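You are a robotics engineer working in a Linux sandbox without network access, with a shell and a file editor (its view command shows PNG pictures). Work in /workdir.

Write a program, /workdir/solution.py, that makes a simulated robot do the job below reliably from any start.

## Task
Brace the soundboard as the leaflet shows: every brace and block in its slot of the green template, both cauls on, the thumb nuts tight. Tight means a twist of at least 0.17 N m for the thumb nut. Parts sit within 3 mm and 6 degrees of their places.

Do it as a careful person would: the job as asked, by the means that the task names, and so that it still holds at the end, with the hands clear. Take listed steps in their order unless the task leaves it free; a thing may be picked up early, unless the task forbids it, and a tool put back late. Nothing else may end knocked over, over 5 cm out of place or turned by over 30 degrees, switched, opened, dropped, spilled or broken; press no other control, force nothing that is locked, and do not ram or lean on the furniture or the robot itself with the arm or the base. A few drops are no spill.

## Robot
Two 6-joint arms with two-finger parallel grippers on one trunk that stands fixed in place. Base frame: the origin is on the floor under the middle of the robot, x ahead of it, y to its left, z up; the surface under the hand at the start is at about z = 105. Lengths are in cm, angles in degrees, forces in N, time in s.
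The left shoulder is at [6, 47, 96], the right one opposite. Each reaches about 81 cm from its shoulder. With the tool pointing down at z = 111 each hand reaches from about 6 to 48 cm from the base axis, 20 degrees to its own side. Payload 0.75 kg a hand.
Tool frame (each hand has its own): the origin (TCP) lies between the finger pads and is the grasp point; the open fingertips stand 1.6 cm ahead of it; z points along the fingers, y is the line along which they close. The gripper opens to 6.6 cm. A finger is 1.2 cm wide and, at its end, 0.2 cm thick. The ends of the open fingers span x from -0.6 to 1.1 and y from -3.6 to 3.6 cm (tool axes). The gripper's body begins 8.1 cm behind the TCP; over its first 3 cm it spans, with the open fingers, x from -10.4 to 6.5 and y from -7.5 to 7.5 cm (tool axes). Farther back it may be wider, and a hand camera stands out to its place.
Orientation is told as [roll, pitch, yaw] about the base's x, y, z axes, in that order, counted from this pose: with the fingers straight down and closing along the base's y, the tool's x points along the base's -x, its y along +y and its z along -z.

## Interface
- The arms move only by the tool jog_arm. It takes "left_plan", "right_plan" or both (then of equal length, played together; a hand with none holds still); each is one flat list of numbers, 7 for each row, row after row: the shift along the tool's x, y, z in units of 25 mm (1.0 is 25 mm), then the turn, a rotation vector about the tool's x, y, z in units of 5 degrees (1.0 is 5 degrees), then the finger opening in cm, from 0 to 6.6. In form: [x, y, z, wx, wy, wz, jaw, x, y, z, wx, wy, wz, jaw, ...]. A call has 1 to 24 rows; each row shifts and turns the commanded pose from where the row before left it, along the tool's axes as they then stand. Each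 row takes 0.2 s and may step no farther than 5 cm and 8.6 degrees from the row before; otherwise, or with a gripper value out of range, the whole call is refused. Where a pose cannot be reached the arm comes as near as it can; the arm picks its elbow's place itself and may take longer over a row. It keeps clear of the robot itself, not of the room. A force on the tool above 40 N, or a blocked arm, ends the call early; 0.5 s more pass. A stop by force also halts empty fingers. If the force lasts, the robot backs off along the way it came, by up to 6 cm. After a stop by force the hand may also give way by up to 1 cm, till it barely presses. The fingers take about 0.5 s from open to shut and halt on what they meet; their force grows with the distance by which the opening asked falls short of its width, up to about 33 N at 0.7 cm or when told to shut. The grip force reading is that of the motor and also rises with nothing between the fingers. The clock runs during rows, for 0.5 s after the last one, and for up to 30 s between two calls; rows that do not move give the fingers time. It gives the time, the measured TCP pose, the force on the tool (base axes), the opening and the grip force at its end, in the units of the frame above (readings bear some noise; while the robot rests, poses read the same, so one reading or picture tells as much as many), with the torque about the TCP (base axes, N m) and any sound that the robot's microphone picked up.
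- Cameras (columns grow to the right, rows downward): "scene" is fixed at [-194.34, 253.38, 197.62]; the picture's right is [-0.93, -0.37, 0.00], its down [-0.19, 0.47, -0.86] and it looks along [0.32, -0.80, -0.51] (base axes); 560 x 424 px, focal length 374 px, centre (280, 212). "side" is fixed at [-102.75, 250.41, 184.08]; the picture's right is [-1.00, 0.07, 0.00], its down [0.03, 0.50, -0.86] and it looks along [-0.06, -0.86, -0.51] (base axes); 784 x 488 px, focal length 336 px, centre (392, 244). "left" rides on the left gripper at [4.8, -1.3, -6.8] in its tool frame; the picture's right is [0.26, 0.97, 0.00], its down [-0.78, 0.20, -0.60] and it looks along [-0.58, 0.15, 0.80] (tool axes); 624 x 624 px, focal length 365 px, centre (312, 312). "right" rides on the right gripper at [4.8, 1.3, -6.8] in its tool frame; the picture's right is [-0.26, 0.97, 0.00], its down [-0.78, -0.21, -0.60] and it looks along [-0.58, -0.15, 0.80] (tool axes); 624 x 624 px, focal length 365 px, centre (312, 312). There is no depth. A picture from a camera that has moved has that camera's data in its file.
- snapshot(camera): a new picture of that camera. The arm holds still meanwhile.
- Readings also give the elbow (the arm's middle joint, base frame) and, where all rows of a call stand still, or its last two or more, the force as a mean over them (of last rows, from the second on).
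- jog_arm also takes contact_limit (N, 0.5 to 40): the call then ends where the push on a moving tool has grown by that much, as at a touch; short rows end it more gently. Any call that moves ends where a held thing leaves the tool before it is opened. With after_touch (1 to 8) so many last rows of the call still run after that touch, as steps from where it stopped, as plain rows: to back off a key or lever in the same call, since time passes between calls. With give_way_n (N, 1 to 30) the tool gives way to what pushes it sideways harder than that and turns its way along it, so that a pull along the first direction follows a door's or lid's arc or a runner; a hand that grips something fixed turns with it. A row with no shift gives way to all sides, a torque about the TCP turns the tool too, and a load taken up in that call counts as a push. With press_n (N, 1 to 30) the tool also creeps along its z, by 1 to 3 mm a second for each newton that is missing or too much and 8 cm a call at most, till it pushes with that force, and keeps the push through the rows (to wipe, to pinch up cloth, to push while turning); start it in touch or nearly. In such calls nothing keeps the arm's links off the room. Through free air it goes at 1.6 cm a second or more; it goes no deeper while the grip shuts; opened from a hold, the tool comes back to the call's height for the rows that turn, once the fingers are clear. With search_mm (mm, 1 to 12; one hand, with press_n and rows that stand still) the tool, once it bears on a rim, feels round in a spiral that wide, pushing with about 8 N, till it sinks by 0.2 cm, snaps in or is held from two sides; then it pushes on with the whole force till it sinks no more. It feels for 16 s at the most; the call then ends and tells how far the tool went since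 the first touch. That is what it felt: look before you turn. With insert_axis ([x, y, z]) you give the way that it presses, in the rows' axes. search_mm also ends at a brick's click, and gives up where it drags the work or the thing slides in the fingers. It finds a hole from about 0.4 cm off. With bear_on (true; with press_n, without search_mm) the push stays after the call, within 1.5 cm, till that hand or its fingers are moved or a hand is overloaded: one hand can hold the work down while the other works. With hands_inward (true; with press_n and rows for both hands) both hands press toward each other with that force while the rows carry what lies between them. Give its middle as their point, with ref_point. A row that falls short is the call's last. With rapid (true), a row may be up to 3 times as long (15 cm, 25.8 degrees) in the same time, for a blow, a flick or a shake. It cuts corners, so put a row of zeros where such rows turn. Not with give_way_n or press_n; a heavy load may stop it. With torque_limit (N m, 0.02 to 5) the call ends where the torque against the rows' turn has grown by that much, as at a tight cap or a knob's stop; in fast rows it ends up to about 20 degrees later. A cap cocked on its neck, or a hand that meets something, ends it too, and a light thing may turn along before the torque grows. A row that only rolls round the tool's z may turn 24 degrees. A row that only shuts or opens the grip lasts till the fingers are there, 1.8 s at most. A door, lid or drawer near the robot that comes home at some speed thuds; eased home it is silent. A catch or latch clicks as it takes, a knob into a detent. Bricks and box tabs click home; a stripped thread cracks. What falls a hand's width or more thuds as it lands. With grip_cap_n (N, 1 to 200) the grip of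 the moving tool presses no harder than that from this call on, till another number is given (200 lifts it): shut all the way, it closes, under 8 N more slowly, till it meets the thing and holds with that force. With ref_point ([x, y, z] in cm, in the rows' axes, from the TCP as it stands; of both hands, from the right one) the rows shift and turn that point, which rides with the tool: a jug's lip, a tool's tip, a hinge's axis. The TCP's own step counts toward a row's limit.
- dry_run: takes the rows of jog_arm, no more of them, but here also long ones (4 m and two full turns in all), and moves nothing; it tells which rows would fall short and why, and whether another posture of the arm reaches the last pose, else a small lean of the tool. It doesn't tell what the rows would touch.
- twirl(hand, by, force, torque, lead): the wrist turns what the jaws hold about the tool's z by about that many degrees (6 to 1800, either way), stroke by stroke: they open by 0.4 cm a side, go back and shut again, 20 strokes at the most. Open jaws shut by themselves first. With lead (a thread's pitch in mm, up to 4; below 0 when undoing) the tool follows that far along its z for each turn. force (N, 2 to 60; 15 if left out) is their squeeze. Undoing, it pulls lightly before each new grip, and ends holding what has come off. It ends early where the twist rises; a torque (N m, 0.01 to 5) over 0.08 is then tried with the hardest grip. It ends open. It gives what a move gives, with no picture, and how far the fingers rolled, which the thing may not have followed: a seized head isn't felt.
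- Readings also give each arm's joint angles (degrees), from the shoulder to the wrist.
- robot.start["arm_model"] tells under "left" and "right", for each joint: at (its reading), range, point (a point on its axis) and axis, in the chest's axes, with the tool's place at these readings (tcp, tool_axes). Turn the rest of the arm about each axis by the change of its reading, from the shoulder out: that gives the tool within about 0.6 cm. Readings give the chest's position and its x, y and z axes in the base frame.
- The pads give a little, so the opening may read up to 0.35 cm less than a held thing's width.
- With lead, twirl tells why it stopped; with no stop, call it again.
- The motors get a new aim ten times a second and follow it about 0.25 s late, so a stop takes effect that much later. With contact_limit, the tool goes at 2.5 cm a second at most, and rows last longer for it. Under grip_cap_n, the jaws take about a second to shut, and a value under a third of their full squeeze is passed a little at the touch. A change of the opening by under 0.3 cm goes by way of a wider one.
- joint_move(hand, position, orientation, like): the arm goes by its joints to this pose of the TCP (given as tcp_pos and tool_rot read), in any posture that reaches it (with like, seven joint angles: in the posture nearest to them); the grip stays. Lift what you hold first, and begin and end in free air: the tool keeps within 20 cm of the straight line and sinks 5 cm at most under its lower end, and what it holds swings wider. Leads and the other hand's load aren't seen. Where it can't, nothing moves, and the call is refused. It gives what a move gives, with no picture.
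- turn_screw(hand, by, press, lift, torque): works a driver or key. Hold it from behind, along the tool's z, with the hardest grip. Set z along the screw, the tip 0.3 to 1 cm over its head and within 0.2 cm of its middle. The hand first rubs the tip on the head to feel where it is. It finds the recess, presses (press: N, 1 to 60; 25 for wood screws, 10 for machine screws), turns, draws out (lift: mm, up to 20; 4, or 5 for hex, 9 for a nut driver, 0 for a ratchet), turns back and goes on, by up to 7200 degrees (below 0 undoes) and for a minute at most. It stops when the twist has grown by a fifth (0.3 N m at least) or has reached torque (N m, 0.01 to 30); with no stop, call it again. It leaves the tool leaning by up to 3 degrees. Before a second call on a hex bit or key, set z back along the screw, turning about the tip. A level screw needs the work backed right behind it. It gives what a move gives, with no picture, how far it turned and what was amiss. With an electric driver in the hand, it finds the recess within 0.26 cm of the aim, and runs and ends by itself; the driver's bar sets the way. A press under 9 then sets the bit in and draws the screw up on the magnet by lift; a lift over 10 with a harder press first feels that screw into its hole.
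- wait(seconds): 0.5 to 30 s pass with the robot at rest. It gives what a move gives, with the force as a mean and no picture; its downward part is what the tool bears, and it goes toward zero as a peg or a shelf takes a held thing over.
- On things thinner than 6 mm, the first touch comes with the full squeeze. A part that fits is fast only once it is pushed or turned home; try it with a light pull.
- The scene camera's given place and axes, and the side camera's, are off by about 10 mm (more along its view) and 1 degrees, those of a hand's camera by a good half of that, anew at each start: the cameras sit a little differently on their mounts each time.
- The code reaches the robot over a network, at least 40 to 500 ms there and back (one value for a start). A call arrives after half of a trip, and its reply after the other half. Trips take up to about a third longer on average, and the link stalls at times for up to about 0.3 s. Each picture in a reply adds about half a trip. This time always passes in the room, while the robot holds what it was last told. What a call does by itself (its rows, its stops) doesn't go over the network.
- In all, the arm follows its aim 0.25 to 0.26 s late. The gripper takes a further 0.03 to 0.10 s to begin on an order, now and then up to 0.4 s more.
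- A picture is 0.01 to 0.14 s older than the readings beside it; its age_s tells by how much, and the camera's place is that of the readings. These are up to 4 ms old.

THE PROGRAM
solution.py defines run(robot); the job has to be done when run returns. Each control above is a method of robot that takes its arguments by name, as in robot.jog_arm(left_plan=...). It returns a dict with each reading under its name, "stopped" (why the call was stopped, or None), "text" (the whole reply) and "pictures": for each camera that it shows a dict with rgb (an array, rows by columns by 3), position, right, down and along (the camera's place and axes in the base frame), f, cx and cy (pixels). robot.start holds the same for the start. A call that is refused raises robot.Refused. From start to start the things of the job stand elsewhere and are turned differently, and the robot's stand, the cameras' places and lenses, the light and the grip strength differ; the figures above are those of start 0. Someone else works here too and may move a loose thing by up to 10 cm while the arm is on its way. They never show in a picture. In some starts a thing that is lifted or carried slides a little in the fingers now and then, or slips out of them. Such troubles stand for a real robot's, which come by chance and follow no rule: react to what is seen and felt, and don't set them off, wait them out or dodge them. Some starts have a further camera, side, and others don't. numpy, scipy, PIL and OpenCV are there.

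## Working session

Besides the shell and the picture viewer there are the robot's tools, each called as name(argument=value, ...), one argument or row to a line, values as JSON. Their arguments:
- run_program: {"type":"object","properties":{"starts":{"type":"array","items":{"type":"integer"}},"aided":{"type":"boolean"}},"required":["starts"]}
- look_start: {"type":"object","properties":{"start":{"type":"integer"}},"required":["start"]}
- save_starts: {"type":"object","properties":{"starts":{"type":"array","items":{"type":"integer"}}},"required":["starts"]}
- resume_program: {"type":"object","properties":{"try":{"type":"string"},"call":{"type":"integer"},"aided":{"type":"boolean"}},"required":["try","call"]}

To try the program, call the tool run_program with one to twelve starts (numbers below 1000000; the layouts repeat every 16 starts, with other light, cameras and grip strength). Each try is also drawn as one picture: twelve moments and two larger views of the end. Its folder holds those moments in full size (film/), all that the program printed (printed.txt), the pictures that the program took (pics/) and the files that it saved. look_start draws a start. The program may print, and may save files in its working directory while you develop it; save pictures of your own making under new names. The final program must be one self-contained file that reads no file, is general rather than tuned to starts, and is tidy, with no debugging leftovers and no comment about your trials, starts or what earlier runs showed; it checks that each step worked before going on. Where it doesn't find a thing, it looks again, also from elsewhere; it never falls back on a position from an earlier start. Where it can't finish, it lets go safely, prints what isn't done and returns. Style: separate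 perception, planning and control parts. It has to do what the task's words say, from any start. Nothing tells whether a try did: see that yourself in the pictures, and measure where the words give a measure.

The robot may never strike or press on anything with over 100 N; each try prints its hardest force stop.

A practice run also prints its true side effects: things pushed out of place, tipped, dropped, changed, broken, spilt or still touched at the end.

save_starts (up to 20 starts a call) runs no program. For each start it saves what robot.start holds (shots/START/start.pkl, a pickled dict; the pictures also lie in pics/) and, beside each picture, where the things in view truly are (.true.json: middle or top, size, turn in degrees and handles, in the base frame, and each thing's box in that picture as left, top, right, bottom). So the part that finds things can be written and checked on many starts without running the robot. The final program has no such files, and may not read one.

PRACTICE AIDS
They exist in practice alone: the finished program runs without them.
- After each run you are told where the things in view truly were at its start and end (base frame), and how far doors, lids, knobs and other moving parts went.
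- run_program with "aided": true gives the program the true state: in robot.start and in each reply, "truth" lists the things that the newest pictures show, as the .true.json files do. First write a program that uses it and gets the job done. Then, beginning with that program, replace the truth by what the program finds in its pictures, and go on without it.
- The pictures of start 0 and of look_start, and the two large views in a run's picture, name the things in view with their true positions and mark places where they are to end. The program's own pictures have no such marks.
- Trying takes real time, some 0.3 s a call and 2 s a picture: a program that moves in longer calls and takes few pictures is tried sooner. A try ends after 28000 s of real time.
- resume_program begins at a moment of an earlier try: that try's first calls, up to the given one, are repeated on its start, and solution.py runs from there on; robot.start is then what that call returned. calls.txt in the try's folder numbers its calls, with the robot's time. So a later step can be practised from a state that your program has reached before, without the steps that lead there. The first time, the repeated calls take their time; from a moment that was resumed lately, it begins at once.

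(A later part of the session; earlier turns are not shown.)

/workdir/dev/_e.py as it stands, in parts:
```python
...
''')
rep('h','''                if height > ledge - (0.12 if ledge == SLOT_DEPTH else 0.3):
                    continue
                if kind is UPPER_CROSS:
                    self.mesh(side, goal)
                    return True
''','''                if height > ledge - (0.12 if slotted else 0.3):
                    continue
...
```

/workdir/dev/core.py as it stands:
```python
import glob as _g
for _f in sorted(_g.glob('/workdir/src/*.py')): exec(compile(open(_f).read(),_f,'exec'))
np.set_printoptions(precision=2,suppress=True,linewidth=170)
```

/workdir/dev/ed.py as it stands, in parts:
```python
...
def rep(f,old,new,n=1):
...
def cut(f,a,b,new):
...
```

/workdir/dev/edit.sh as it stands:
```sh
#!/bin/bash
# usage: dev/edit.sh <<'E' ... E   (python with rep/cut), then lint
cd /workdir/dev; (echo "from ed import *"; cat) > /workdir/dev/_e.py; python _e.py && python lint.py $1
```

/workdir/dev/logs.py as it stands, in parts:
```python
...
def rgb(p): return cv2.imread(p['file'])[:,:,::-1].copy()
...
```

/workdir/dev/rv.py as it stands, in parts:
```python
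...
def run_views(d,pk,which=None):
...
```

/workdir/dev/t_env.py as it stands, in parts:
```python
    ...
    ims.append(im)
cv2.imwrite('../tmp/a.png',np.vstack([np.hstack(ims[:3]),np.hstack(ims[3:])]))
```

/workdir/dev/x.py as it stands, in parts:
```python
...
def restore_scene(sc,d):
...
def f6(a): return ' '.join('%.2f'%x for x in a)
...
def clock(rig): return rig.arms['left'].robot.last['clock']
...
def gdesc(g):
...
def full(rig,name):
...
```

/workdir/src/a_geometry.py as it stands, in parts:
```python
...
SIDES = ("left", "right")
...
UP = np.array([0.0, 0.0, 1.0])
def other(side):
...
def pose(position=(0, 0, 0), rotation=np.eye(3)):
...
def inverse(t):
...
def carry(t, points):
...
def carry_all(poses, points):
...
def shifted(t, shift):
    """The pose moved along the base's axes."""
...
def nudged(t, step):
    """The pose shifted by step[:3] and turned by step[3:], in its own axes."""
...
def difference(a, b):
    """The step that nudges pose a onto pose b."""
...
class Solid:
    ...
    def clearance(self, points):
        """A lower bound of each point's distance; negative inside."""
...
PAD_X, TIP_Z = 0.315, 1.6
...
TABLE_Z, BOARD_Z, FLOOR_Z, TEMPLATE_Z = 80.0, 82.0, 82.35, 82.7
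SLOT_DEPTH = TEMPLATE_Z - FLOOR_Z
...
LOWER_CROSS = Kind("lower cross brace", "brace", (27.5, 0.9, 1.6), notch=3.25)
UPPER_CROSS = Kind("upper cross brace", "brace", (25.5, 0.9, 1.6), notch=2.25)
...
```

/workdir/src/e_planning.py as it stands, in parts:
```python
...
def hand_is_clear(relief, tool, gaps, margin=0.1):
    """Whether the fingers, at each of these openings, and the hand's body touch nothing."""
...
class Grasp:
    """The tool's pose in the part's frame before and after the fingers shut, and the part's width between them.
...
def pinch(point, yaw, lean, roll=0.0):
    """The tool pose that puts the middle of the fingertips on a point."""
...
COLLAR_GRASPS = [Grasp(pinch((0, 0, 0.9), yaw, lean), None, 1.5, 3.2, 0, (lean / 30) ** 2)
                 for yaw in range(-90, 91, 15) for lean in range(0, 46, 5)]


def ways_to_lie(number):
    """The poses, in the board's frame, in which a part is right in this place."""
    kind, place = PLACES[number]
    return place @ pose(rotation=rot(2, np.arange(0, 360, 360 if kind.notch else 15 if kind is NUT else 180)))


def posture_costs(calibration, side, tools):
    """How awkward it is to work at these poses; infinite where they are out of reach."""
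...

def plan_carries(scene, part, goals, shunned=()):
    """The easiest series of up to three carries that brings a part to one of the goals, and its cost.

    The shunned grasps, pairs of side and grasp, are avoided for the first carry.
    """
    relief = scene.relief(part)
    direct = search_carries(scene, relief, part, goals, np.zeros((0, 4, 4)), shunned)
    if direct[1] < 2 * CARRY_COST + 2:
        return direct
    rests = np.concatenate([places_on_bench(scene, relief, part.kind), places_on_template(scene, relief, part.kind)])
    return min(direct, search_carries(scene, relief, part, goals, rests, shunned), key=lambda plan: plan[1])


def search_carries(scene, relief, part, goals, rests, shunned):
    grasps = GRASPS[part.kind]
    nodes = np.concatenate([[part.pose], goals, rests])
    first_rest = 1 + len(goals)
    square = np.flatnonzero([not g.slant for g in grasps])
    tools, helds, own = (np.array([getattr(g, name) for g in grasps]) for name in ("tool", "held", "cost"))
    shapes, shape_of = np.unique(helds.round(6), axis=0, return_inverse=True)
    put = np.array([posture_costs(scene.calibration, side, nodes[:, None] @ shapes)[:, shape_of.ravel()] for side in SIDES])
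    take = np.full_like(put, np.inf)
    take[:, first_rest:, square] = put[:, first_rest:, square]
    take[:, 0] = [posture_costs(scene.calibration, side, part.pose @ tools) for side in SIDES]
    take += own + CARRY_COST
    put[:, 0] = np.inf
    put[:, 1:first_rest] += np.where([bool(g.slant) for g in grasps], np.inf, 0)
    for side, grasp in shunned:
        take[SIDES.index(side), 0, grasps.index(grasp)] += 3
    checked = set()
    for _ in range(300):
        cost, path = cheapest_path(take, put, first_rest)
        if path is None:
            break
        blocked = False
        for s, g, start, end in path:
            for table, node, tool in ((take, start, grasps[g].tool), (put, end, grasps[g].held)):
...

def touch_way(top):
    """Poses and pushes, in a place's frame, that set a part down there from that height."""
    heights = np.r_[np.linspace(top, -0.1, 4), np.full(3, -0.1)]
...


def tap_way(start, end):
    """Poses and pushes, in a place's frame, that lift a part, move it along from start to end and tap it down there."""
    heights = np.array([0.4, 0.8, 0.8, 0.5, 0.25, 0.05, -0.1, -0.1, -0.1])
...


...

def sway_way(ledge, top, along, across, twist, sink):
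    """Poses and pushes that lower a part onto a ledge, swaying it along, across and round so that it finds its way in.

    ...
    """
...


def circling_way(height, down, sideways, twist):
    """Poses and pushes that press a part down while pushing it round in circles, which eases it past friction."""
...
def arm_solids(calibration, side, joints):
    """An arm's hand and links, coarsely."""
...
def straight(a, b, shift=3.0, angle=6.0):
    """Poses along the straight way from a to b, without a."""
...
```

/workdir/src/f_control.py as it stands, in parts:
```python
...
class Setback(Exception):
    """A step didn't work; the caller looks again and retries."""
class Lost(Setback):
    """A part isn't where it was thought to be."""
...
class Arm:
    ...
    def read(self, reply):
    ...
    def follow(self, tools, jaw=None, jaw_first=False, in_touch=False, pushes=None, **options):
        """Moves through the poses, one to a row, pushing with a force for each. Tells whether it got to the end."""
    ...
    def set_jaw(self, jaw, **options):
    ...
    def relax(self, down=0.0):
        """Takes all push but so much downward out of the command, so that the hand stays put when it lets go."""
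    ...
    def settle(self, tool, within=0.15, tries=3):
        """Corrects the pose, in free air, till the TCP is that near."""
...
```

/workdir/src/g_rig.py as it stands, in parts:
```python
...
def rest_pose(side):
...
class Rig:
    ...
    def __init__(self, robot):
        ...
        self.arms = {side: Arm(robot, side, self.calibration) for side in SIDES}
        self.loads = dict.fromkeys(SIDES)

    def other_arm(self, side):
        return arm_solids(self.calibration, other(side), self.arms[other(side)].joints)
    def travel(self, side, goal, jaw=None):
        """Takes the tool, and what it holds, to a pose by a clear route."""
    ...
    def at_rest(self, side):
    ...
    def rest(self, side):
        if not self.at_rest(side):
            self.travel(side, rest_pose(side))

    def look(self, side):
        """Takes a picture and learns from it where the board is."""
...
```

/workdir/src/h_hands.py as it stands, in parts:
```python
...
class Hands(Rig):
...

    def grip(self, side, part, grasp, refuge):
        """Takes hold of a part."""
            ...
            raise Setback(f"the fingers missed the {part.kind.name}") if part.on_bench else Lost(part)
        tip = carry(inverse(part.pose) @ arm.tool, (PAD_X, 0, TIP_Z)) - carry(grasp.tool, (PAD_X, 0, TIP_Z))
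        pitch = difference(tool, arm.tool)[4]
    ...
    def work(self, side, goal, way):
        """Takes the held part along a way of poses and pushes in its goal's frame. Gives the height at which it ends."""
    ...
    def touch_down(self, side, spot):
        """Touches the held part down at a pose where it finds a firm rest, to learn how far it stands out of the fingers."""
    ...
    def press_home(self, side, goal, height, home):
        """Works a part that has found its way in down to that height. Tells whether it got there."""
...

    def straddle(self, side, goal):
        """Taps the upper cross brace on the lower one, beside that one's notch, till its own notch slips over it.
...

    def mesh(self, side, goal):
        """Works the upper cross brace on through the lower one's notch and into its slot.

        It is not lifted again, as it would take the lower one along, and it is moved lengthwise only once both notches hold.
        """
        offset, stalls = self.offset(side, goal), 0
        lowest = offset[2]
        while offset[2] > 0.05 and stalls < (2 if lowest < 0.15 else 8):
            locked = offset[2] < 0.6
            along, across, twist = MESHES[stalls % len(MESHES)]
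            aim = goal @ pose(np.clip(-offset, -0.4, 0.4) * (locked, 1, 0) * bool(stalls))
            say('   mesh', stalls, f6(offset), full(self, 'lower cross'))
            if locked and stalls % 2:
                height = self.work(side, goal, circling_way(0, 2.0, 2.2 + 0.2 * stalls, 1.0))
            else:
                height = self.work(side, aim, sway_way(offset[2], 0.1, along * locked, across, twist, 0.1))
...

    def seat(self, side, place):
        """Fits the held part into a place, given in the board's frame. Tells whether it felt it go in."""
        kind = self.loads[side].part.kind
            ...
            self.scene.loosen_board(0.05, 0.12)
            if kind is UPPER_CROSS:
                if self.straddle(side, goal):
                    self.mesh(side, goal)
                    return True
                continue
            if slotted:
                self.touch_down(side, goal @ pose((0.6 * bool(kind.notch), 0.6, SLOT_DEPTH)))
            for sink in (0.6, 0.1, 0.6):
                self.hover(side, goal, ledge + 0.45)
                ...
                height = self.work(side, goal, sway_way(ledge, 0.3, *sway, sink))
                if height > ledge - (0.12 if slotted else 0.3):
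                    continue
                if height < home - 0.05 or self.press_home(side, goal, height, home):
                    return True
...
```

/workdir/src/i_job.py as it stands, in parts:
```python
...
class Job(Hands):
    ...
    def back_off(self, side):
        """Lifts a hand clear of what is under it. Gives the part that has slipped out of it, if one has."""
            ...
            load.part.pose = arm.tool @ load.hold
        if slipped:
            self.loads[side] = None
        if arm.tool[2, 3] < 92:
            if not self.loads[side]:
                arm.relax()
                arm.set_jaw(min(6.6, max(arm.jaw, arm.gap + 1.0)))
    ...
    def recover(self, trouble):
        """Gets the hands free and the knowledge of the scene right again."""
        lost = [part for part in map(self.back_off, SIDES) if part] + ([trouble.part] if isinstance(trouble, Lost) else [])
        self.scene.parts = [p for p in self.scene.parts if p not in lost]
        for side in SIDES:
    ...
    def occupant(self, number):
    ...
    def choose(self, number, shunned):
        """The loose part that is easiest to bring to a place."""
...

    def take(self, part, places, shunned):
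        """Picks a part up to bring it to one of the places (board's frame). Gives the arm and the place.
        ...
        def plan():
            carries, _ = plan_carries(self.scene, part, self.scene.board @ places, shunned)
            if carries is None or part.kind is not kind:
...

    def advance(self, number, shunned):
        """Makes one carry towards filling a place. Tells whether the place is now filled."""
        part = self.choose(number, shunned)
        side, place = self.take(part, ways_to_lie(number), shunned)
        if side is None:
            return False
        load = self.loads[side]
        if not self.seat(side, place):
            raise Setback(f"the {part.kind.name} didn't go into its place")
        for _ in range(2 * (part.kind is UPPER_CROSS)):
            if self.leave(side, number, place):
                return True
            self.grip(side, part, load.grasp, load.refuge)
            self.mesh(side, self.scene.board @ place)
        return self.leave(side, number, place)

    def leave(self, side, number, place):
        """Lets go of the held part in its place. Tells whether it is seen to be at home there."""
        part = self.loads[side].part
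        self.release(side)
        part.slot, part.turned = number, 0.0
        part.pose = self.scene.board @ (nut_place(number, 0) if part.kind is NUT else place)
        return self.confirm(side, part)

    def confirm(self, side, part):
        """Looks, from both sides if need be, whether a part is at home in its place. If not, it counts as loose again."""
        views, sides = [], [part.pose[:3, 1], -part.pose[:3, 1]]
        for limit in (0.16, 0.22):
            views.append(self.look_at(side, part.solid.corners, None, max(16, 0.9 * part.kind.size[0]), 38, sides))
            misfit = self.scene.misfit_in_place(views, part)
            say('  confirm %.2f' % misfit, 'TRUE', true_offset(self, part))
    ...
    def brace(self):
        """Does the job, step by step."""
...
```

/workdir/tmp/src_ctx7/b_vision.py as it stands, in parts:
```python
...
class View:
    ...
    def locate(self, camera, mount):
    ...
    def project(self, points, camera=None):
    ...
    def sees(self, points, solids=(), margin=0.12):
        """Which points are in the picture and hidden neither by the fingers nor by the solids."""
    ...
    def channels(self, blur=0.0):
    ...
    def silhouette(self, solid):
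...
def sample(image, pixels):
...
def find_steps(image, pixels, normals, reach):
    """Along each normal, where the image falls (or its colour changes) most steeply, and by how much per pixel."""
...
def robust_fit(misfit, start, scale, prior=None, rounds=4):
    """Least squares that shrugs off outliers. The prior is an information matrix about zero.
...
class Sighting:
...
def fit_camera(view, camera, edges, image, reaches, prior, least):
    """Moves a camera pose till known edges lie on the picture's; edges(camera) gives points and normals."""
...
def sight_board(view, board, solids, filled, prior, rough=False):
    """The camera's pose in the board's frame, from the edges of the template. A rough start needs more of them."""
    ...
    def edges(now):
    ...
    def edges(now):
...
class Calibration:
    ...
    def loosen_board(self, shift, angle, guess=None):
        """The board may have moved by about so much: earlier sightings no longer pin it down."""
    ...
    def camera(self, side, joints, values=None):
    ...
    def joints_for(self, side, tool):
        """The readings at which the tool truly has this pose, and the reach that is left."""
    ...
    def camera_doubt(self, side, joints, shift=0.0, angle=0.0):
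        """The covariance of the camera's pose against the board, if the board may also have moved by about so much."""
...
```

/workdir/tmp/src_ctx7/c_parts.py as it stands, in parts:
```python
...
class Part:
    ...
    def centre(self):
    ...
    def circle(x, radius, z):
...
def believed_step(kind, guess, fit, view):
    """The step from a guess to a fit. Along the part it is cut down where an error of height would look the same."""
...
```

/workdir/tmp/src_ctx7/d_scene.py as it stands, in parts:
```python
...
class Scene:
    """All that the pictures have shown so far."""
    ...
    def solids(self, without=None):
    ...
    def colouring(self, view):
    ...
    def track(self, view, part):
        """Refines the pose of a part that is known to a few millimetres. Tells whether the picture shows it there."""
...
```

```bash
cd /workdir; rm -rf tmp/src_ctx8; cp -r src tmp/src_ctx8; cat dev/ed.py; sed -n 1,20p src/a_geometry.py; dev/edit.sh <<'E'
cut('h','    def straddle(self','    def seat(self','''    def mesh(self, side, goal):
        """Works the upper cross brace on through the lower one's notch and into its slot, without lifting it again."""
        offset, stalls = self.offset(side, goal), 0
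        lowest = offset[2]
        while offset[2] > 0.05 and stalls < (2 if lowest < 0.15 else 8):
            aim = goal @ pose(np.clip(-offset, -0.4, 0.4) * (1, 1, 0) * bool(stalls))
            say('   mesh', stalls, f6(offset), full(self, 'lower cross'))
            if offset[2] < 0.6 and stalls % 2:
                height = self.work(side, goal, circling_way(0, 2.0, 2.2 + 0.2 * stalls, 1.0))
            else:
                height = self.work(side, aim, sway_way(offset[2], 0.15, *MESHES[stalls % len(MESHES)], 0.1))
            stalls, lowest = (0, height) if height < lowest - 0.15 else (stalls + 1, lowest)
            offset = self.offset(side, goal)

''')
rep('h','''            if kind is UPPER_CROSS:
                if self.straddle(side, goal):
                    self.mesh(side, goal)
                    return True
                continue
            if slotted:
                self.touch_down(side, goal @ pose((0.6 * bool(kind.notch), 0.6, SLOT_DEPTH)))
''','''            if slotted:
                self.touch_down(side, goal @ pose((0.6 * bool(kind.notch), 0.6, ledge)))
''')
rep('h','''                if height > ledge - (0.12 if slotted else 0.3):
                    continue
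''','''                if height > ledge - (0.12 if ledge == SLOT_DEPTH else 0.3):
                    continue
                if kind is UPPER_CROSS:
                    self.mesh(side, goal)
                    return True
''')
cut('e','def tap_way(','def sway_way(','')
cut('h','    def grip(self, side, part','        tip = carry(inverse(part.pose)','''    def shut_on(self, side, part, grasp):
        """Lowers the open fingers round a part and shuts them. Gives the pose at which the tool was aimed."""
        arm = self.arms[side]
        rise = UP * (part.kind.size[2] - carry(grasp.tool, (PAD_X, 0, TIP_Z))[2] + 1.8)
        self.travel(side, shifted(part.pose @ grasp.tool, rise), grasp.opening)
        view = self.look(side)
        if not part.placed and not self.scene.track(view, part) and part.on_bench:
            raise Lost(part)
        tool = part.pose @ grasp.tool
        arm.settle(shifted(tool, rise * 0.7), 0.25, 1)
        arm.follow(straight(shifted(tool, rise * 0.7), tool, 0.8))
        arm.settle(tool, 0.15, 2)
        miss = difference(tool, arm.tool)
        if np.linalg.norm(miss[:3]) < 0.5:
            arm.set_jaw(0.0)
        say('  pick miss', f6(miss[:3]), 'gap', arm.gap, 'after', f6(difference(tool, arm.tool)[:3]))
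        if not -0.4 < arm.gap - grasp.width < 0.15:
            arm.set_jaw(grasp.opening)
            arm.follow(straight(arm.tool, shifted(tool, rise)))
            raise Setback(f"the fingers missed the {part.kind.name}") if part.on_bench or part.placed else Lost(part)
        return tool

    def steady(self, side, part, helped):
        """Holds a seated brace down and upright, clear of where the other hand is going to work."""
        joints = self.calibration.joints_for(other(side), helped)[0]
        grasp = plan_steadying(self.scene, side, part, arm_solids(self.calibration, other(side), joints))[0]
        if grasp is None:
            raise Setback(f"no room to hold the {part.kind.name}")
        say(' steady', side, gdesc(grasp), 't', clock(self))
        self.use(side)
        self.shut_on(side, part, grasp)
        self.arms[side].relax(3.0)
        self.steadying = side
        say('  steadied', self.arms[side].force, full(self, 'lower cross'))

    def grip(self, side, part, grasp, refuge):
        """Takes hold of a part."""
        arm, tool = self.arms[side], self.shut_on(side, part, grasp)
''')
rep('g','''        self.loads = dict.fromkeys(SIDES)
''','''        self.loads = dict.fromkeys(SIDES)
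        self.steadying = None       # the hand that is holding a seated part still
''')
rep('g','''        if not self.at_rest(side):
            self.travel(side, rest_pose(side))''','''        if not self.at_rest(side) and side != self.steadying:
            self.travel(side, rest_pose(side))''')
rep('e','''def ways_to_lie(number):''','''END_GRASPS = [Grasp(tool, tool, LOWER_CROSS.size[1], LOWER_CROSS.size[1] + 1.2, 0, (lean / 30) ** 2)
              for u, yaw, lean in itertools.product((-12, -10.5), (0, 180), range(0, 56, 5))
              for tool in [pinch((u, 0, 0.62 + 0.49 * np.sin(np.radians(lean))), yaw, lean)]]


def ways_to_lie(number):''')
rep('e','''                 for yaw in range(-90, 91, 15) for lean in range(0, 46, 5)]


END''','''                 for yaw in range(-90, 91, 15) for lean in range(0, 46, 5)]
END''')
rep('e','''def plan_carries(scene, part, goals, shunned=()):
    """The easiest series of up to three carries that brings a part to one of the goals, and its cost.

    The shunned grasps, pairs of side and grasp, are avoided for the first carry.
    """
    relief = scene.relief(part)
    direct = search_carries(scene, relief, part, goals, np.zeros((0, 4, 4)), shunned)''','''def plan_carries(scene, part, goals, shunned=(), busy=None):
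    """The easiest series of up to three carries that brings a part to one of the goals, and its cost.

    The shunned grasps, pairs of side and grasp, are avoided for the first carry. The busy arm doesn't make the last.
    """
    relief = scene.relief(part)
    direct = search_carries(scene, relief, part, goals, np.zeros((0, 4, 4)), shunned, busy)''')
rep('e','goals, rests, shunned), key','goals, rests, shunned, busy), key')
rep('e','def search_carries(scene, relief, part, goals, rests, shunned):','def search_carries(scene, relief, part, goals, rests, shunned, busy):')
rep('e','''    put[:, 1:first_rest] += np.where([bool(g.slant) for g in grasps], np.inf, 0)
''','''    put[:, 1:first_rest] += np.where([bool(g.slant) for g in grasps], np.inf, 0)
    put[[side == busy for side in SIDES], 1:first_rest] = np.inf
''')
rep('e','''def touch_way(top):''','''def plan_steadying(scene, side, part, others=()):
    """The grasp by which an arm best holds the seated lower cross brace at its long end, clear of the solids, and its cost."""
    relief, tools = scene.relief(part), part.pose @ np.array([g.tool for g in END_GRASPS])
    costs = posture_costs(scene.calibration, side, tools) + [g.cost for g in END_GRASPS]
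    room = np.min([s.clearance(carry_all(tools, BODY_SKIN)).min(axis=1) for s in others] or [9], axis=0)
    costs += np.where(room > 1.5, np.maximum(5 - room, 0), np.inf)
    for n in np.argsort(costs):
        if np.isfinite(costs[n]) and hand_is_clear(relief, tools[n], (END_GRASPS[n].width + 0.4, END_GRASPS[n].opening)):
            return END_GRASPS[n], costs[n]
    return None, np.inf


def touch_way(top):''')
rep('i','''    def take(self, part, places, shunned):''','''    def take(self, part, places, shunned, busy=None):''')
rep('i','self.scene.board @ places, shunned)','self.scene.board @ places, shunned, busy)')
cut('i','    def advance(self','    def leave(self','''    def advance(self, number, shunned):
        """Makes one carry towards filling a place. Tells whether the place is now filled."""
        part = self.choose(number, shunned)
        if part.kind is UPPER_CROSS:
            return self.advance_across(part, number, shunned)
        side, place = self.take(part, ways_to_lie(number), shunned)
        if side is None:
            return False
        self.seat(side, place)
        return self.leave(side, number, place)

    def advance_across(self, part, number, shunned):
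        """The same for the upper cross brace. It would roll the lower one over, so the other hand holds that meanwhile."""
        lower = self.occupant(number - 1)
        helper = min(SIDES, key=lambda side: plan_steadying(self.scene, side, lower)[1])
        side, place = self.take(part, ways_to_lie(number), shunned, helper)
        if side is None:
            return False
        load = self.loads[side]
        self.steady(helper, lower, self.scene.board @ place @ inverse(load.hold))
        self.seat(side, place)
        for _ in range(3):
            if self.leave(side, number, place):
                self.back_off(helper)
                return self.confirm(helper, lower)
            self.grip(side, part, load.grasp, load.refuge)
            self.mesh(side, self.scene.board @ place)
        raise Setback(f"the {part.kind.name} didn't go into its place")

''')
rep('h','''        """Fits the held part into a place, given in the board's frame. Tells whether it felt it go in."""''','''        """Fits the held part into a place, given in the board's frame, till it is felt to go in."""''')
rep('h','''                if kind is UPPER_CROSS:
                    self.mesh(side, goal)
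                    return True
                if height < home - 0.05 or self.press_home(side, goal, height, home):
                    return True
                break
        return False
''','''                if kind is UPPER_CROSS:
                    return self.mesh(side, goal)
                if height < home - 0.05 or self.press_home(side, goal, height, home):
                    return
                break
        raise Setback(f"the {kind.name} didn't go into its place")
''')
rep('i','''        if slipped:
            self.loads[side] = None
''','''        if slipped:
            self.loads[side] = None
        if side == self.steadying:
            self.steadying = None
''')
rep('i','''        lost = [part for part in map(self.back_off, SIDES) if part] + ([trouble.part] if isinstance(trouble, Lost) else [])
''','''        lost = [part for part in map(self.back_off, sorted(SIDES, key=lambda side: side == self.steadying)) if part]
        lost += [trouble.part] if isinstance(trouble, Lost) else []
''')
E
grep -n gaussian_filter1d src/*.py
```

```text
"""rep(file letter, old, new): exactly one match. cut(letter, from, to, new): replaces the span"""
import glob
def _p(f): return glob.glob('/workdir/src/%s_*.py'%f)[0]
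def rep(f,old,new,n=1):
    s=open(_p(f)).read(); assert s.count(old)==n,(f,s.count(old),old[:70]); open(_p(f),'w').write(s.replace(old,new))
def cut(f,a,b,new):
    s=open(_p(f)).read(); assert s.count(a)==1,(f,s.count(a),a); i=s.index(a); j=len(s) if b is None else s.index(b,i+1); open(_p(f),'w').write(s[:i]+new+s[j:])
"""Braces a guitar soundboard with two arms.

The program has five parts: geometry (shapes and kinematics), perception (what the hand cameras
show), planning (grasps and paths), control (moving the arms) and the job itself.
Lengths are in cm and angles in degrees. Poses are 4 x 4 matrices in the base frame.
"""
import itertools
from dataclasses import dataclass

import cv2
import numpy as np
from scipy.interpolate import CubicSpline
from scipy.ndimage import gaussian_filter1d, map_coordinates
from scipy.spatial import ConvexHull
from scipy.spatial.transform import Rotation

# ======================================================================================
# Geometry: poses, solids, the board, the parts and the arms
# ======================================================================================

ok
src/a_geometry.py:13:from scipy.ndimage import gaussian_filter1d, map_coordinates
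```

```bash
cd /workdir/runs; grep -H "SETBACK" 029*/notes.txt 03*/notes.txt | grep -v "thumb nut\|blocked" | cut -c1-140 | awk -F: '{c[$1]++; if(c[$1]<=2) print}'; grep -h "^  track (" 03*/notes.txt | awk -F"'" '{print int($6*10)/10}' | sort | uniq -c | tr '\n' ';'; sed -n 7,78p ../src/b_vision.py | grep -n "def \|self\.[a-z_]* =" 
```

```text
029_start16/notes.txt:SETBACK the upper cross brace didn't go into its place 278.3
029_start16/notes.txt:SETBACK the fingers missed the upper cross brace 308.9
029_start18/notes.txt:SETBACK no long tone bar is in reach 252.9
029_start18/notes.txt:SETBACK no long tone bar is in reach 258.7
029_start22/notes.txt:SETBACK the upper cross brace didn't go into its place 319.2
029_start22/notes.txt:SETBACK the fingers missed the upper cross brace 348.2
029_start24/notes.txt:SETBACK the upper cross brace didn't go into its place 258.5
029_start24/notes.txt:SETBACK the upper cross brace didn't go into its place 405.4
030_start32/notes.txt:SETBACK Lost("the upper cross brace isn't where it was") 545.1 
030_start32/notes.txt:SETBACK Setback('no upper cross brace is in reach') 691.9 
030_start35/notes.txt:SETBACK Setback("the long tone bar didn't go into its place") 360.7 
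030_start35/notes.txt:SETBACK Setback("the short tone bar didn't go into its place") 557.7 
030_start39/notes.txt:SETBACK Setback("the caul didn't go into its place") 1040.5 
030_start39/notes.txt:SETBACK Setback("the caul didn't go into its place") 1201.8 
030_start41/notes.txt:SETBACK Lost("the long tone bar isn't where it was") 239.5 
032_start32/notes.txt:SETBACK Lost("the long tone bar isn't where it was") 231.1 
032_start32/notes.txt:SETBACK Setback("the neck block didn't go into its place") 1038.0 
032_start35/notes.txt:SETBACK Lost("the tail block isn't where it was") 780.2 
032_start35/notes.txt:SETBACK Setback('no tail block is to be seen') 923.5 
032_start39/notes.txt:SETBACK Setback("the short brace didn't go into its place") 729.8 
032_start39/notes.txt:SETBACK Lost("the caul isn't where it was") 1008.1 
032_start42/notes.txt:SETBACK Lost("the upper cross brace isn't where it was") 534.5 
032_start42/notes.txt:SETBACK Setback('no upper cross brace is to be seen') 690.1 
033_start24/notes.txt:SETBACK Lost("the lower cross brace isn't where it was") 112.2 
033_start24/notes.txt:SETBACK Setback("the upper cross brace didn't go into its place") 652.4 
      3 0.1;      1 0.2;      2 0.3;      5 0.4;      7 0.5;     10 0.6;     28 0.7;     48 0.8;    110 0.9;      4 1;4:    def __init__(self, side, picture, joints, gap):
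5:        self.side, self.joints, self.gap = side, joints, gap
6:        self.rgb = np.asarray(picture["rgb"])
7:        self.colours = self.rgb.astype(np.float32)
8:        self.focal = picture["f"]
9:        self.centre = np.array([picture["cx"], picture["cy"]])
10:        self.size = np.array(self.rgb.shape[1::-1])
11:        self.camera = self.tool = self.near_finger = None
12:        self.fingers = []
14:    def locate(self, camera, mount):
15:        self.camera, self.tool = camera, camera @ inverse(mount)
16:        self.fingers = [s.moved(self.tool) for shape in (FINGER_WEDGE, FINGER_ROOT) for s in finger_solids(self.gap, shape)]
21:            self.near_finger = cv2.dilate(black | self.finger_mask(-0.1, True), np.ones((9, 9)))
23:    def project(self, points, camera=None):
28:    def rays(self, pixels, camera=None):
33:    def on_plane(self, pixels, height, camera=None):
38:    def in_frame(self, pixels, border=3):
41:    def sees(self, points, solids=(), margin=0.12):
49:    def finger_mask(self, margin=0.15, tips_only=False, cell=4):
56:    def channels(self, blur=0.0):
59:    def silhouette(self, solid):
69:    def green(self):
```

```bash
cd /workdir; cat dev/rv.py; sed -n 38,48p src/b_vision.py; sed -n 44,56p src/b_vision.py | tail -9; grep -n -A9 "^ carry" runs/033_start47/notes.txt | head -14 | cut -c1-140
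```

```text
"""views of a finished run, located with a dumped calibration"""
from off import *
from mont import *
import pickle,glob,os
_c=os.getcwd(); os.chdir('/workdir/tmp'); exec(open('/workdir/dev/x.py').read()); os.chdir(_c)
def run_views(d,pk,which=None):
    sc=Scene(); restore_scene(sc,pickle.load(open(d+'/'+pk+'.pkl','rb')))
    files=sorted(glob.glob(d+'/pics/*.png'),key=lambda f:int(os.path.basename(f).split('_')[0])); snaps=[]; last=None
    for n,k,a in load(d):
        if 'clock' in a: last=a
        if n=='snapshot': snaps.append((k['camera'],dict(a['pictures'][k['camera']]),last))
    V=[]
    for i,((side,p,last),f) in enumerate(zip(snaps,files[-len(snaps):])):
        if which is not None and i not in which and i-len(snaps) not in which: continue
        p['file']=f; v=mkview(side,p,last); sc.locate(v); v.file=f; V.append(v)
    return sc,V
def draw(v,kind,at,im=None,col=(255,0,0),k=1,**kw):
    im=cv2.resize(v.rgb[:,:,::-1],None,fx=k,fy=k,interpolation=cv2.INTER_CUBIC) if im is None else im
    pts=part_edges(v,kind,at,**kw)[0]
    for q in v.project(carry(at,pts)): cv2.circle(im,tuple(np.round(q*k-.5).astype(int)),1,col,-1)
    return im
def crop(im,c,h,k=1):
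    x,y=np.round(np.array(c)*k).astype(int); h=int(h*k); im=cv2.copyMakeBorder(im,h,h,h,h,0); x=np.clip(x,0,im.shape[1]-2*h); y=np.clip(y,0,im.shape[0]-2*h)
    return im[y:y+2*h,x:x+2*h]
import off as _o; _o.say=lambda *a:print(*a); _o.f6=f6

    def on_plane(self, pixels, height, camera=None):
        camera = self.camera if camera is None else camera
        rays = self.rays(pixels, camera)
        return camera[:3, 3] + rays * (height - camera[2, 3]) / np.minimum(rays[..., 2:], -0.02)

    def in_frame(self, pixels, border=3):
        return ((pixels > border) & (pixels < self.size - border)).all(axis=-1)

    def sees(self, points, solids=(), margin=0.12):
        """Which points are in the picture and hidden neither by the fingers nor by the solids."""
        """Which points are in the picture and hidden neither by the fingers nor by the solids."""
        pixels = self.project(points)
        seen = self.in_frame(pixels) & (sample(self.near_finger, pixels) == 0)
        for solid in solids:
            seen[seen] = ~solid.hides(self.camera[:3, 3], points[seen], margin)
        return seen

    def finger_mask(self, margin=0.15, tips_only=False, cell=4):
        columns, rows = np.meshgrid(*(np.arange(cell / 2, n, cell) for n in self.size))
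47: carry lower cross brace 48.96 24.77 80.80 l(u-2 l15) t 103.4
48-  board None None
49-  pic 64
50-  track ('-0.22 -0.12 0.09', '0.10 0.00 0.06', '0.59')
51-  pick miss -0.07 -0.01 -0.05 gap 0.81 after -0.09 -0.02 -0.05
52-  board -0.00 0.01 -0.01 0.09 -0.10 -0.03 
53-  pic 72
54-  hold [-0.00 0.00 0.09 -0.25 -0.01 0.05 | 0.89] [-0.00 0.01 0.06 -0.27 0.30 0.12 | 0.89]
55-   work7 0.02 0.19 0.00 0.02 0.07 0.51 [-0.5  1.2 11.1] False
56-   hover -0.16 0.02 -0.49
--
79: carry lower cross brace 42.85 -1.90 83.30 l(u-2 l20) t 165.5
80-  board 0.00 -0.02 -0.01 0.04 0.00 -0.04 
81-  pic 94
```

```bash
cd /workdir; dev/edit.sh <<'E'
rep('a','from scipy.ndimage import gaussian_filter1d, map_coordinates','from scipy.ndimage import map_coordinates')
rep('i','''                self.back_off(helper)
                return self.confirm(helper, lower)
''','''                self.back_off(helper)
                return True
''')
rep('c','''def blob_guesses(colouring''','''def wrong_length(colouring, part, solids):
    """Over what length the bench shows where a part should lie, or something else shows beyond its ends."""
    view, half = colouring.view, part.kind.size[0] / 2
    along = np.arange(-half - 3, half + 3, 0.25)
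    points = carry(part.pose, along[:, None] * (1, 0, 0) + 0.6 * UP)
    hidden, bare, covered = (sample(mask.view(np.uint8), view.project(points)) > 0
                             for mask in (colouring.hidden, colouring.bare, view.silhouette(part.solid)))
    wrong = np.where(np.abs(along) < half, bare, ~bare & ~covered) & (np.abs(np.abs(along) - half) > 0.6)
    return 0.25 * (wrong & ~hidden & view.sees(points, solids, 0.5)).sum()


def blob_guesses(colouring''')
E
cd dev; cat > t_ends.py <<'E'
import sys; sys.path.insert(0,'/workdir/dev')
from rv import *
import re,off
off.say=lambda *a:0
for d in sys.argv[1:]:
    N=open(d+'/notes.txt').read().split('\n'); L=load(d)
    idx={}; k=0
    for i,(n,kw,a) in enumerate(L):
        if n=='snapshot': idx[i]=k; k+=1
    dumps=[(int(l.split()[3]),l.split()[1]) for l in N if l.startswith('DUMP')]
    out=[]
    for i,l in enumerate(N):
        m=re.match(r' carry (.*?) (-?\d+\.\d+) (-?\d+\.\d+) (\d+\.\d+)',l)
        if not m or float(m[4])>82 or 'nut' in m[1] or 'block' in m[1]: continue
        p=[x for x in N[i:i+4] if x.startswith('  pic')]
        if not p: continue
        c=int(p[0].split()[1]); pk=[n for t,n in dumps if t<=c]
        if not pk: continue
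        j=idx.get(c,idx.get(c-1))
        sc,V=run_views(d,pk[-1],[j]); v=V[0]
        P=[q for q in sc.parts if q.kind.name==m[1] and np.linalg.norm(q.centre[:2]-(float(m[2]),float(m[3])))<1]
        if not P: continue
        q=P[0]; q.pose=shifted(q.pose,(float(m[2])-q.centre[0],float(m[3])-q.centre[1],0)); ok=sc.track(v,q)
        if not ok: out.append('%s:lost'%m[1][:7]); continue
        col=sc.colouring(v); w=wrong_length(col,q,sc.solids(q))
        alt=[wrong_length(col,Part(q.kind,q.pose@pose((s,0,0))),sc.solids(q)) for s in (-4,4)]
        out.append('%s:%.2f(%.1f,%.1f)'%(m[1][:7],w,*alt))
    print(d[-11:],' '.join(out))
E
timeout 550 python t_ends.py ../runs/033_start47 ../runs/032_start32 ../runs/032_start39 ../runs/032_start35 ../runs/033_start16 ../runs/033_start45 ../runs/033_start46 ../runs/033_start50 2>&1 | tail -12
```

```text
ok
033_start47 lower c:2.25(0.2,2.2)
032_start32 lower c:0.00(2.8,2.5) upper c:0.00(2.8,2.5) long to:lost short t:0.00(2.2,5.8) shoulde:0.00(3.5,2.5) finger :0.00(5.5,4.0) finger :0.00(5.5,3.5) short b:0.00(5.2,4.8) short b:0.00(5.2,5.5) short b:0.00(5.2,5.0) short b:0.00(3.5,5.2) caul:0.00(0.2,0.2) caul:0.00(1.0,1.5)
032_start39 lower c:0.00(0.0,0.0) upper c:0.00(0.0,0.0) long to:0.00(0.0,0.0) short t:0.00(0.0,0.0) shoulde:0.00(0.0,0.0) finger :0.00(0.0,0.0) finger :0.00(0.0,0.0) short b:0.00(0.0,0.0) short b:0.00(0.0,0.0) short b:0.00(3.8,3.0) short b:0.00(4.8,2.5) caul:0.00(0.8,1.2) caul:lost
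032_start35 lower c:0.25(2.2,2.2) upper c:0.00(2.5,2.5) long to:0.00(3.2,2.5) short t:0.00(5.0,2.5) shoulde:0.00(3.0,2.5) finger :0.00(5.0,3.2) finger :0.25(4.5,3.2) short b:0.00(5.0,4.0) short b:0.00(5.2,5.0) short b:0.00(4.8,4.5) short b:0.00(5.2,5.2)
033_start16 lower c:0.00(2.8,2.5) upper c:0.00(3.0,2.5)
033_start45 lower c:0.00(2.8,2.5) upper c:0.00(2.2,2.8)
033_start46 lower c:0.00(2.2,2.5) upper c:0.00(2.8,2.5)
033_start50 lower c:0.25(2.5,3.0) upper c:0.00(2.8,2.5)
```

```bash
cd /workdir; dev/edit.sh <<'E'
rep('d','''        part.pose = nudged(part.pose, believed_step(kind, part.pose, fit, view))
        return True
''','''        part.pose = nudged(part.pose, believed_step(kind, part.pose, fit, view))
        return not (part.on_bench and kind.family in ("brace", "caul") and wrong_length(self.colouring(view), part, others) > 1.1)
''')
E
cd runs; for d in 032* 033*; do echo $d $(grep -B2 "^  hold" $d/notes.txt | grep -c "board None") / $(grep -c "^  hold" $d/notes.txt); done | tr '\n' ';'; echo; grep -n -B2 "^  hold" 032_start39/notes.txt | grep -A1 "board None" | grep pic | tr '\n' ' '; sed -n 218,268p ../src/b_vision.py
```

```text
ok
032_start32 14 / 29;032_start35 6 / 18;032_start39 21 / 28;032_start42 0 / 4;033_start16 1 / 2;033_start24 0 / 6;033_start32 1 / 2;033_start42 0 / 3;033_start45 1 / 2;033_start46 1 / 4;033_start47 0 / 10;033_start50 0 / 3;
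56-  pic 72 77-  pic 93 115-  pic 135 135-  pic 155 155-  pic 175 187-  pic 211 207-  pic 232 219-  pic 248 239-  pic 269 259-  pic 290 279-  pic 313 293-  pic 327 306-  pic 340 319-  pic 353 349-  pic 385 372-  pic 408 413-  pic 449 425-  pic 466 542-  pic 559 678-  pic 741 783-  pic 878 
def fit_camera(view, camera, edges, image, reaches, prior, least):
    """Moves a camera pose till known edges lie on the picture's; edges(camera) gives points and normals."""
    step = np.zeros(6)
    for reach in reaches:
        now = nudged(camera, step)
        points, normals = edges(now)
        if len(points) < least:
            return None
        found, strength = find_steps(image, view.project(points, now), normals, reach)
        clear = strength > 5
        if clear.sum() < least:
            return None
        points, normals, found = points[clear], normals[clear], found[clear]
        step, information, left = robust_fit(
            lambda s: ((view.project(points, nudged(camera, s)) - found) * normals).sum(axis=1),
            step, max(0.4, reach / 5), prior, 3)
    if (np.abs(left) < 0.7).sum() < max(least, 0.6 * len(clear)):
        return None
    return nudged(camera, step), np.linalg.inv(information / 8 + 1e-3 * np.eye(6))


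def sight_board(view, board, solids, filled, prior, rough=False):
    """The camera's pose in the board's frame, from the edges of the template. A rough start needs more of them."""
    camera = inverse(board) @ view.camera
    mount = inverse(view.tool) @ view.camera
    if rough:
        camera = align_outline(view, camera, prior)
    flat, inward, owner = TEMPLATE_EDGES
    free = ~np.isin(owner, filled)
    flat, inward, in_slot = flat[free], np.c_[inward[free], np.zeros(free.sum())], owner[free] >= 0
    fingers = [s.moved(inverse(view.camera)) for s in view.fingers]
    solids = [s.moved(inverse(board)) for s in solids] + STUD_SOLIDS

    def edges(now):
        wall_seen = ((now[:2, 3] - flat) * inward[:, :2]).sum(axis=1) < 0
        points = np.c_[flat, np.where(wall_seen, FLOOR_Z, TEMPLATE_Z)]
        pixels = view.project(points, now)
        along = view.project(points + 0.05 * np.cross(UP, inward), now) - pixels
        normals = unit(np.c_[-along[:, 1], along[:, 0]])
        across = ((view.project(points + 0.5 * inward, now) - pixels) * normals).sum(axis=1)
        sight = unit(points - now[:3, 3])
        hidden_width = (TEMPLATE_Z - FLOOR_Z) * np.abs((sight * inward).sum(axis=1) / sight[:, 2])
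        use = view.in_frame(pixels, 8) & (np.abs(across) > 2.5) & (hidden_width * in_slot < 0.6)
        for solid in solids + [s.moved(now) for s in fingers]:
            use[use] = ~solid.hides(now[:3, 3], points[use], 0.2)
        return points[use], (normals * np.sign(across)[:, None])[use]

    reaches = (14, 9, 6, 4, 2.5, 2) if rough else (7, 4, 2.5, 2)
    fit = fit_camera(view, camera, edges, view.channels()[0], reaches, prior, 90 if rough else 40)
    return fit and Sighting(view.side, view.joints, *fit, True)
```

```bash
cd /workdir/dev; cat > t_bn.py <<'E'
import sys; sys.path.insert(0,'/workdir/dev')
from rv import *
import off,re
d=sys.argv[1]; N=open(d+'/notes.txt').read().split('\n'); L=load(d)
idx={}; k=0
for i,(n,kw,a) in enumerate(L):
    if n=='snapshot': idx[i]=k; k+=1
dumps=[(int(l.split()[3]),l.split()[1]) for l in N if l.startswith('DUMP')]
ims=[]
for c in map(int,sys.argv[2:]):
    pk=[n for t,n in dumps if t>=c][0]; sc,V=run_views(d,pk,[idx.get(c,idx.get(c-1))]); v=V[0]
    pk0=[n for t,n in dumps if t<=c][-1]; sc0=Scene(); restore_scene(sc0,pickle.load(open(d+'/'+pk0+'.pkl','rb')))
    im=v.rgb[:,:,::-1].copy()
    def fc(view,camera,edges,image,reaches,prior,least):
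        step=np.zeros(6)
        for reach in reaches:
            now=nudged(camera,step); points,normals=edges(now)
            found,strength=find_steps(image,view.project(points,now),normals,reach); clear=strength>5; P0=view.project(points,now)
            points,normals,found=points[clear],normals[clear],found[clear]
            step,information,left=robust_fit(lambda s:((view.project(points,nudged(camera,s))-found)*normals).sum(axis=1),step,max(.4,reach/5),prior,3)
        print(c,len(clear),clear.sum(),(np.abs(left)<.7).sum(),(np.abs(left)<1.2).sum(),step,'median strength %.1f'%np.median(strength))
        for q in P0[~clear]: cv2.circle(im,tuple(np.round(q).astype(int)),1,(255,0,0),-1)
        for q,l in zip(P0[clear],left): cv2.circle(im,tuple(np.round(q).astype(int)),1,(0,0,255) if abs(l)>.7 else (0,255,255),-1)
    off.fit_camera=fc
    off.sight_board(v,sc.board,[p.solid for p in sc0.parts if p.placed],[p.slot for p in sc0.parts if p.placed],np.linalg.inv(sc.calibration.camera_doubt(v.side,v.joints,0,0)))
    ims.append(im)
cv2.imwrite('../tmp/a.png',np.hstack(ims))
E
python t_bn.py ../runs/032_start39 72 248 340
```

```text
72 0 0 0 0 [0. 0. 0. 0. 0. 0.] median strength nan
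248 60 49 44 46 [ 0.01  0.01  0.01  0.02 -0.11  0.  ] median strength 42.8
340 40 31 26 28 [-0.09  0.06  0.05 -0.04  0.   -0.05] median strength 23.2
numpy/_core/fromnumeric.py:3860: RuntimeWarning: Mean of empty slice.
  return _methods._mean(a, axis=axis, dtype=dtype,
numpy/_core/_methods.py:144: RuntimeWarning: invalid value encountered in divide
  ret = ret.dtype.type(ret / rcount)
```

View /workdir/tmp/a.png

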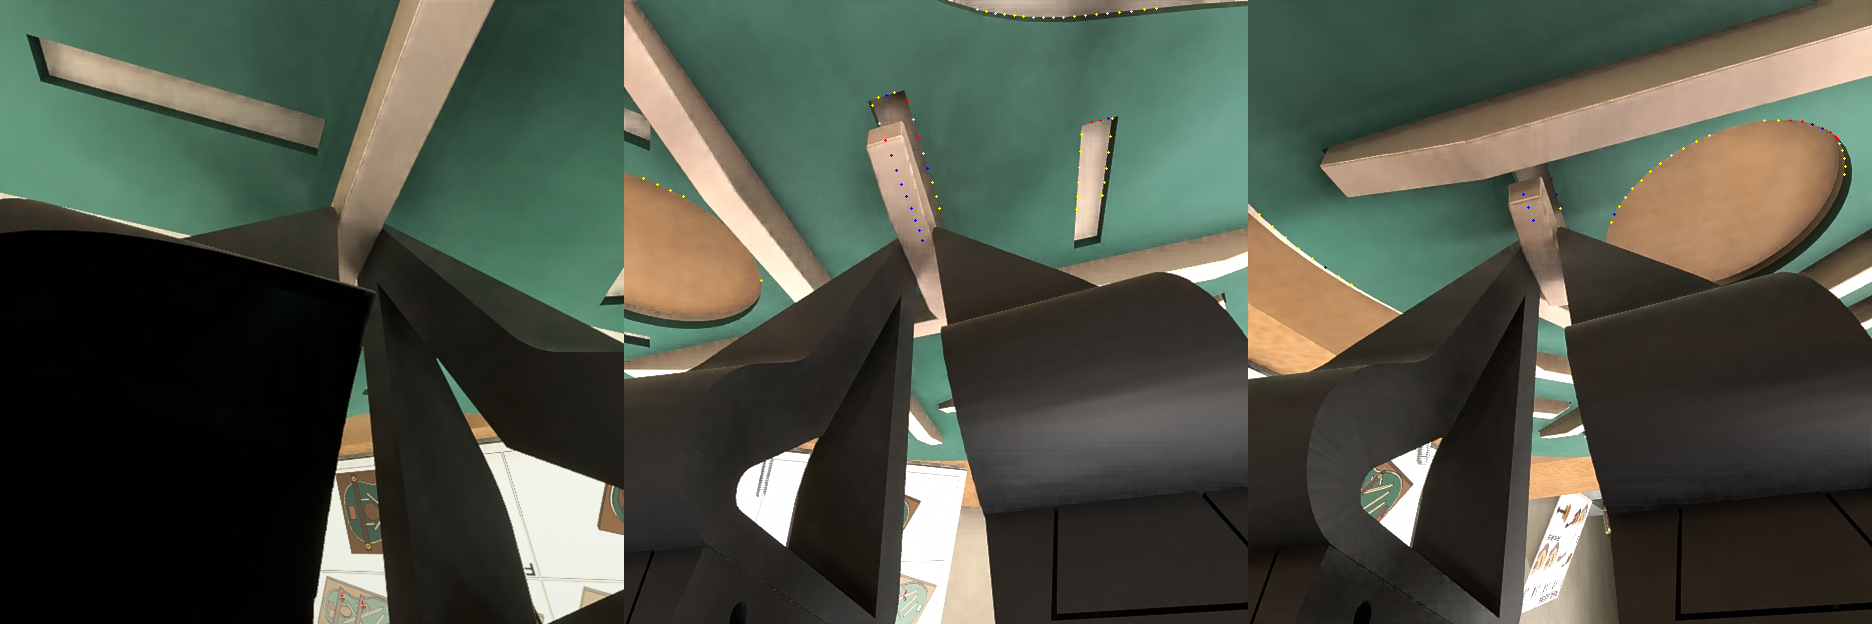

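```bash
cd /workdir; dev/edit.sh <<'E'
rep('b','''    fit = fit_camera(view, camera, edges, view.channels()[0], reaches, prior, 90 if rough else 40)
''','''    least = 90 if rough else np.clip(1.7 * (camera[2, 3] - TEMPLATE_Z), 14, 40)
    fit = fit_camera(view, camera, edges, view.channels()[0], reaches, prior, least)
''')
E
cd dev; cat > t_bn.py <<'E'
import sys; sys.path.insert(0,'/workdir/dev')
from rv import *
import off,re
off.say=lambda *a:0
for d in sys.argv[1:]:
  N=open(d+'/notes.txt').read().split('\n'); L=load(d)
  idx={}; k=0
  for i,(n,kw,a) in enumerate(L):
    if n=='snapshot': idx[i]=k; k+=1
  dumps=[(int(l.split()[3]),l.split()[1]) for l in N if l.startswith('DUMP')]
  C=[int(N[i-1].split()[1]) for i,l in enumerate(N) if l.startswith('  hold') and 'None' in N[i-2]]
  out=[]
  for c in C:
    pk0=[n for t,n in dumps if t<=c][-1]; sc,V=run_views(d,pk0,[idx.get(c-1,idx.get(c))]); v=V[0]; sc.loosen_board(.05,.12); sc.locate(v)
    s=off.sight_board(v,sc.board,[p.solid for p in sc.parts if p.placed],[p.slot for p in sc.parts if p.placed],np.linalg.inv(sc.calibration.camera_doubt(v.side,v.joints,0,0)))
    if s:
        mount=inverse(v.tool)@v.camera; e=carry(s.camera@inverse(mount),(0,0,1.6))-carry(inverse(sc.board)@v.tool,(0,0,1.6))
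    out.append('%d:%s'%(c,s and f6(e)))
  print(d[-10:],'; '.join(out))
E
timeout 550 python t_bn.py ../runs/032_start39 ../runs/032_start32 2>&1 | tail
```

```text
ok
32_start39 72:None; 93:None; 135:None; 155:None; 175:None; 211:None; 232:None; 248:-0.02 0.02 -0.00; 269:None; 290:None; 313:0.01 0.05 -0.02; 327:0.09 0.07 0.02; 340:0.11 0.05 0.02; 353:0.14 0.10 0.02; 385:0.10 0.09 0.01; 408:-0.03 -0.02 0.00; 449:-0.00 0.03 0.01; 466:None; 559:-0.00 -0.03 -0.03; 741:None; 878:None
32_start32 91:0.06 -0.04 -0.04; 179:0.02 0.00 0.02; 242:0.03 -0.00 0.01; 262:0.09 0.02 -0.05; 284:None; 392:None; 407:None; 420:None; 433:None; 447:None; 488:0.03 -0.03 -0.03; 503:None; 541:None; 677:0.01 -0.05 0.04
```

```bash
cd /workdir/dev; cat > t_bn2.py <<'E'
import sys; sys.path.insert(0,'/workdir/dev')
from rv import *
import off,re
off.say=lambda *a:0
ims=[]
for d,cs in (('../runs/032_start39',(72,135,211)),('../runs/032_start32',(284,407,433))):
  N=open(d+'/notes.txt').read().split('\n'); L=load(d)
  idx={}; k=0
  for i,(n,kw,a) in enumerate(L):
    if n=='snapshot': idx[i]=k; k+=1
  dumps=[(int(l.split()[3]),l.split()[1]) for l in N if l.startswith('DUMP')]
  for c in cs:
    pk0=[n for t,n in dumps if t<=c][-1]; sc,V=run_views(d,pk0,[idx.get(c-1,idx.get(c))]); v=V[0]; sc.loosen_board(.05,.12); sc.locate(v)
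    im=v.rgb[:,:,::-1].copy()
    def fc(view,camera,edges,image,reaches,prior,least):
        points,normals=edges(camera); P0=view.project(points,camera); print(c,len(points),least,v.gap,end=' ')
        for q in view.project(np.c_[TEMPLATE_EDGES[0],np.full(len(TEMPLATE_EDGES[0]),TEMPLATE_Z)],camera): cv2.circle(im,tuple(np.round(np.clip(q,-9,999)).astype(int)),1,(255,0,255),-1)
        if not len(points): print(); return
        found,strength=find_steps(image,P0,normals,7); print((strength>5).sum())
        for q,s in zip(P0,strength): cv2.circle(im,tuple(np.round(q).astype(int)),2,(0,255,255) if s>5 else (255,0,0),-1)
    off.fit_camera=fc
    off.sight_board(v,sc.board,[p.solid for p in sc.parts if p.placed],[p.slot for p in sc.parts if p.placed],np.linalg.inv(sc.calibration.camera_doubt(v.side,v.joints,0,0)))
    ims.append(im[:340])
cv2.imwrite('../tmp/a.png',np.vstack([np.hstack(ims[:3]),np.hstack(ims[3:])]))
E
python t_bn2.py; sed -n 305,336p ../src/a_geometry.py
```

```text
72 0 14.765325890354266 0.78 
135 0 15.903334589703158 0.66 
211 0 14.0 0.67 
284 11 17.515413414508618 0.67 8
407 98 19.977194123321095 2.84 52
433 98 21.08189233562833 2.84 54
def template_outline(step=1.5):
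    """Points on the template's outer edge, and their outward normals."""
    radius = CubicSpline(np.linspace(0, 180, len(OUTLINE_RADII)), OUTLINE_RADII, bc_type="clamped")

    def at(a):
        return np.c_[np.sin(np.radians(a)), np.cos(np.radians(a))] * radius(np.abs(a))[:, None]

    a = np.arange(-180 + step / 2, 180, step)
    along = unit(at(a + 0.01) - at(a - 0.01))
    return at(a), np.c_[-along[:, 1], along[:, 0]]


def template_edges():
    """Points on every edge of the template, normals that point into the green, and slot numbers."""
    points, normals = template_outline(1.0)
    spokes = rot(2, np.arange(0, 360, 5))[:, :2, 0]
    points, normals = [points, SOUND_HOLE[:2] + SOUND_HOLE[2] * spokes], [-normals, spokes]
    owner = [np.full(len(points[0]) + len(spokes), -1)]
    for number, (kind, x, y, yaw) in enumerate(SLOTS):
        play = SLOT_PLAY[::-1] if kind.family == "block" else SLOT_PLAY
        half = (np.array(kind.size[:2]) + play) / 2
        for axis, s in itertools.product((0, 1), (1, -1)):
            span = half[1 - axis] - 0.25
            local = np.zeros((max(3, int(span / 0.2)), 2))
            local[:, axis], local[:, 1 - axis] = s * half[axis], np.linspace(-span, span, len(local))
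            world = local @ rot(2, yaw)[:2, :2].T + (x, y)
            world = world[np.linalg.norm(world - (0, -2), axis=1) > 1.2]
            points.append(world)
            normals.append(np.tile(s * rot(2, yaw)[:2, axis], (len(world), 1)))
            owner.append(np.full(len(world), number))
    return np.vstack(points), np.vstack(normals), np.concatenate(owner)
```

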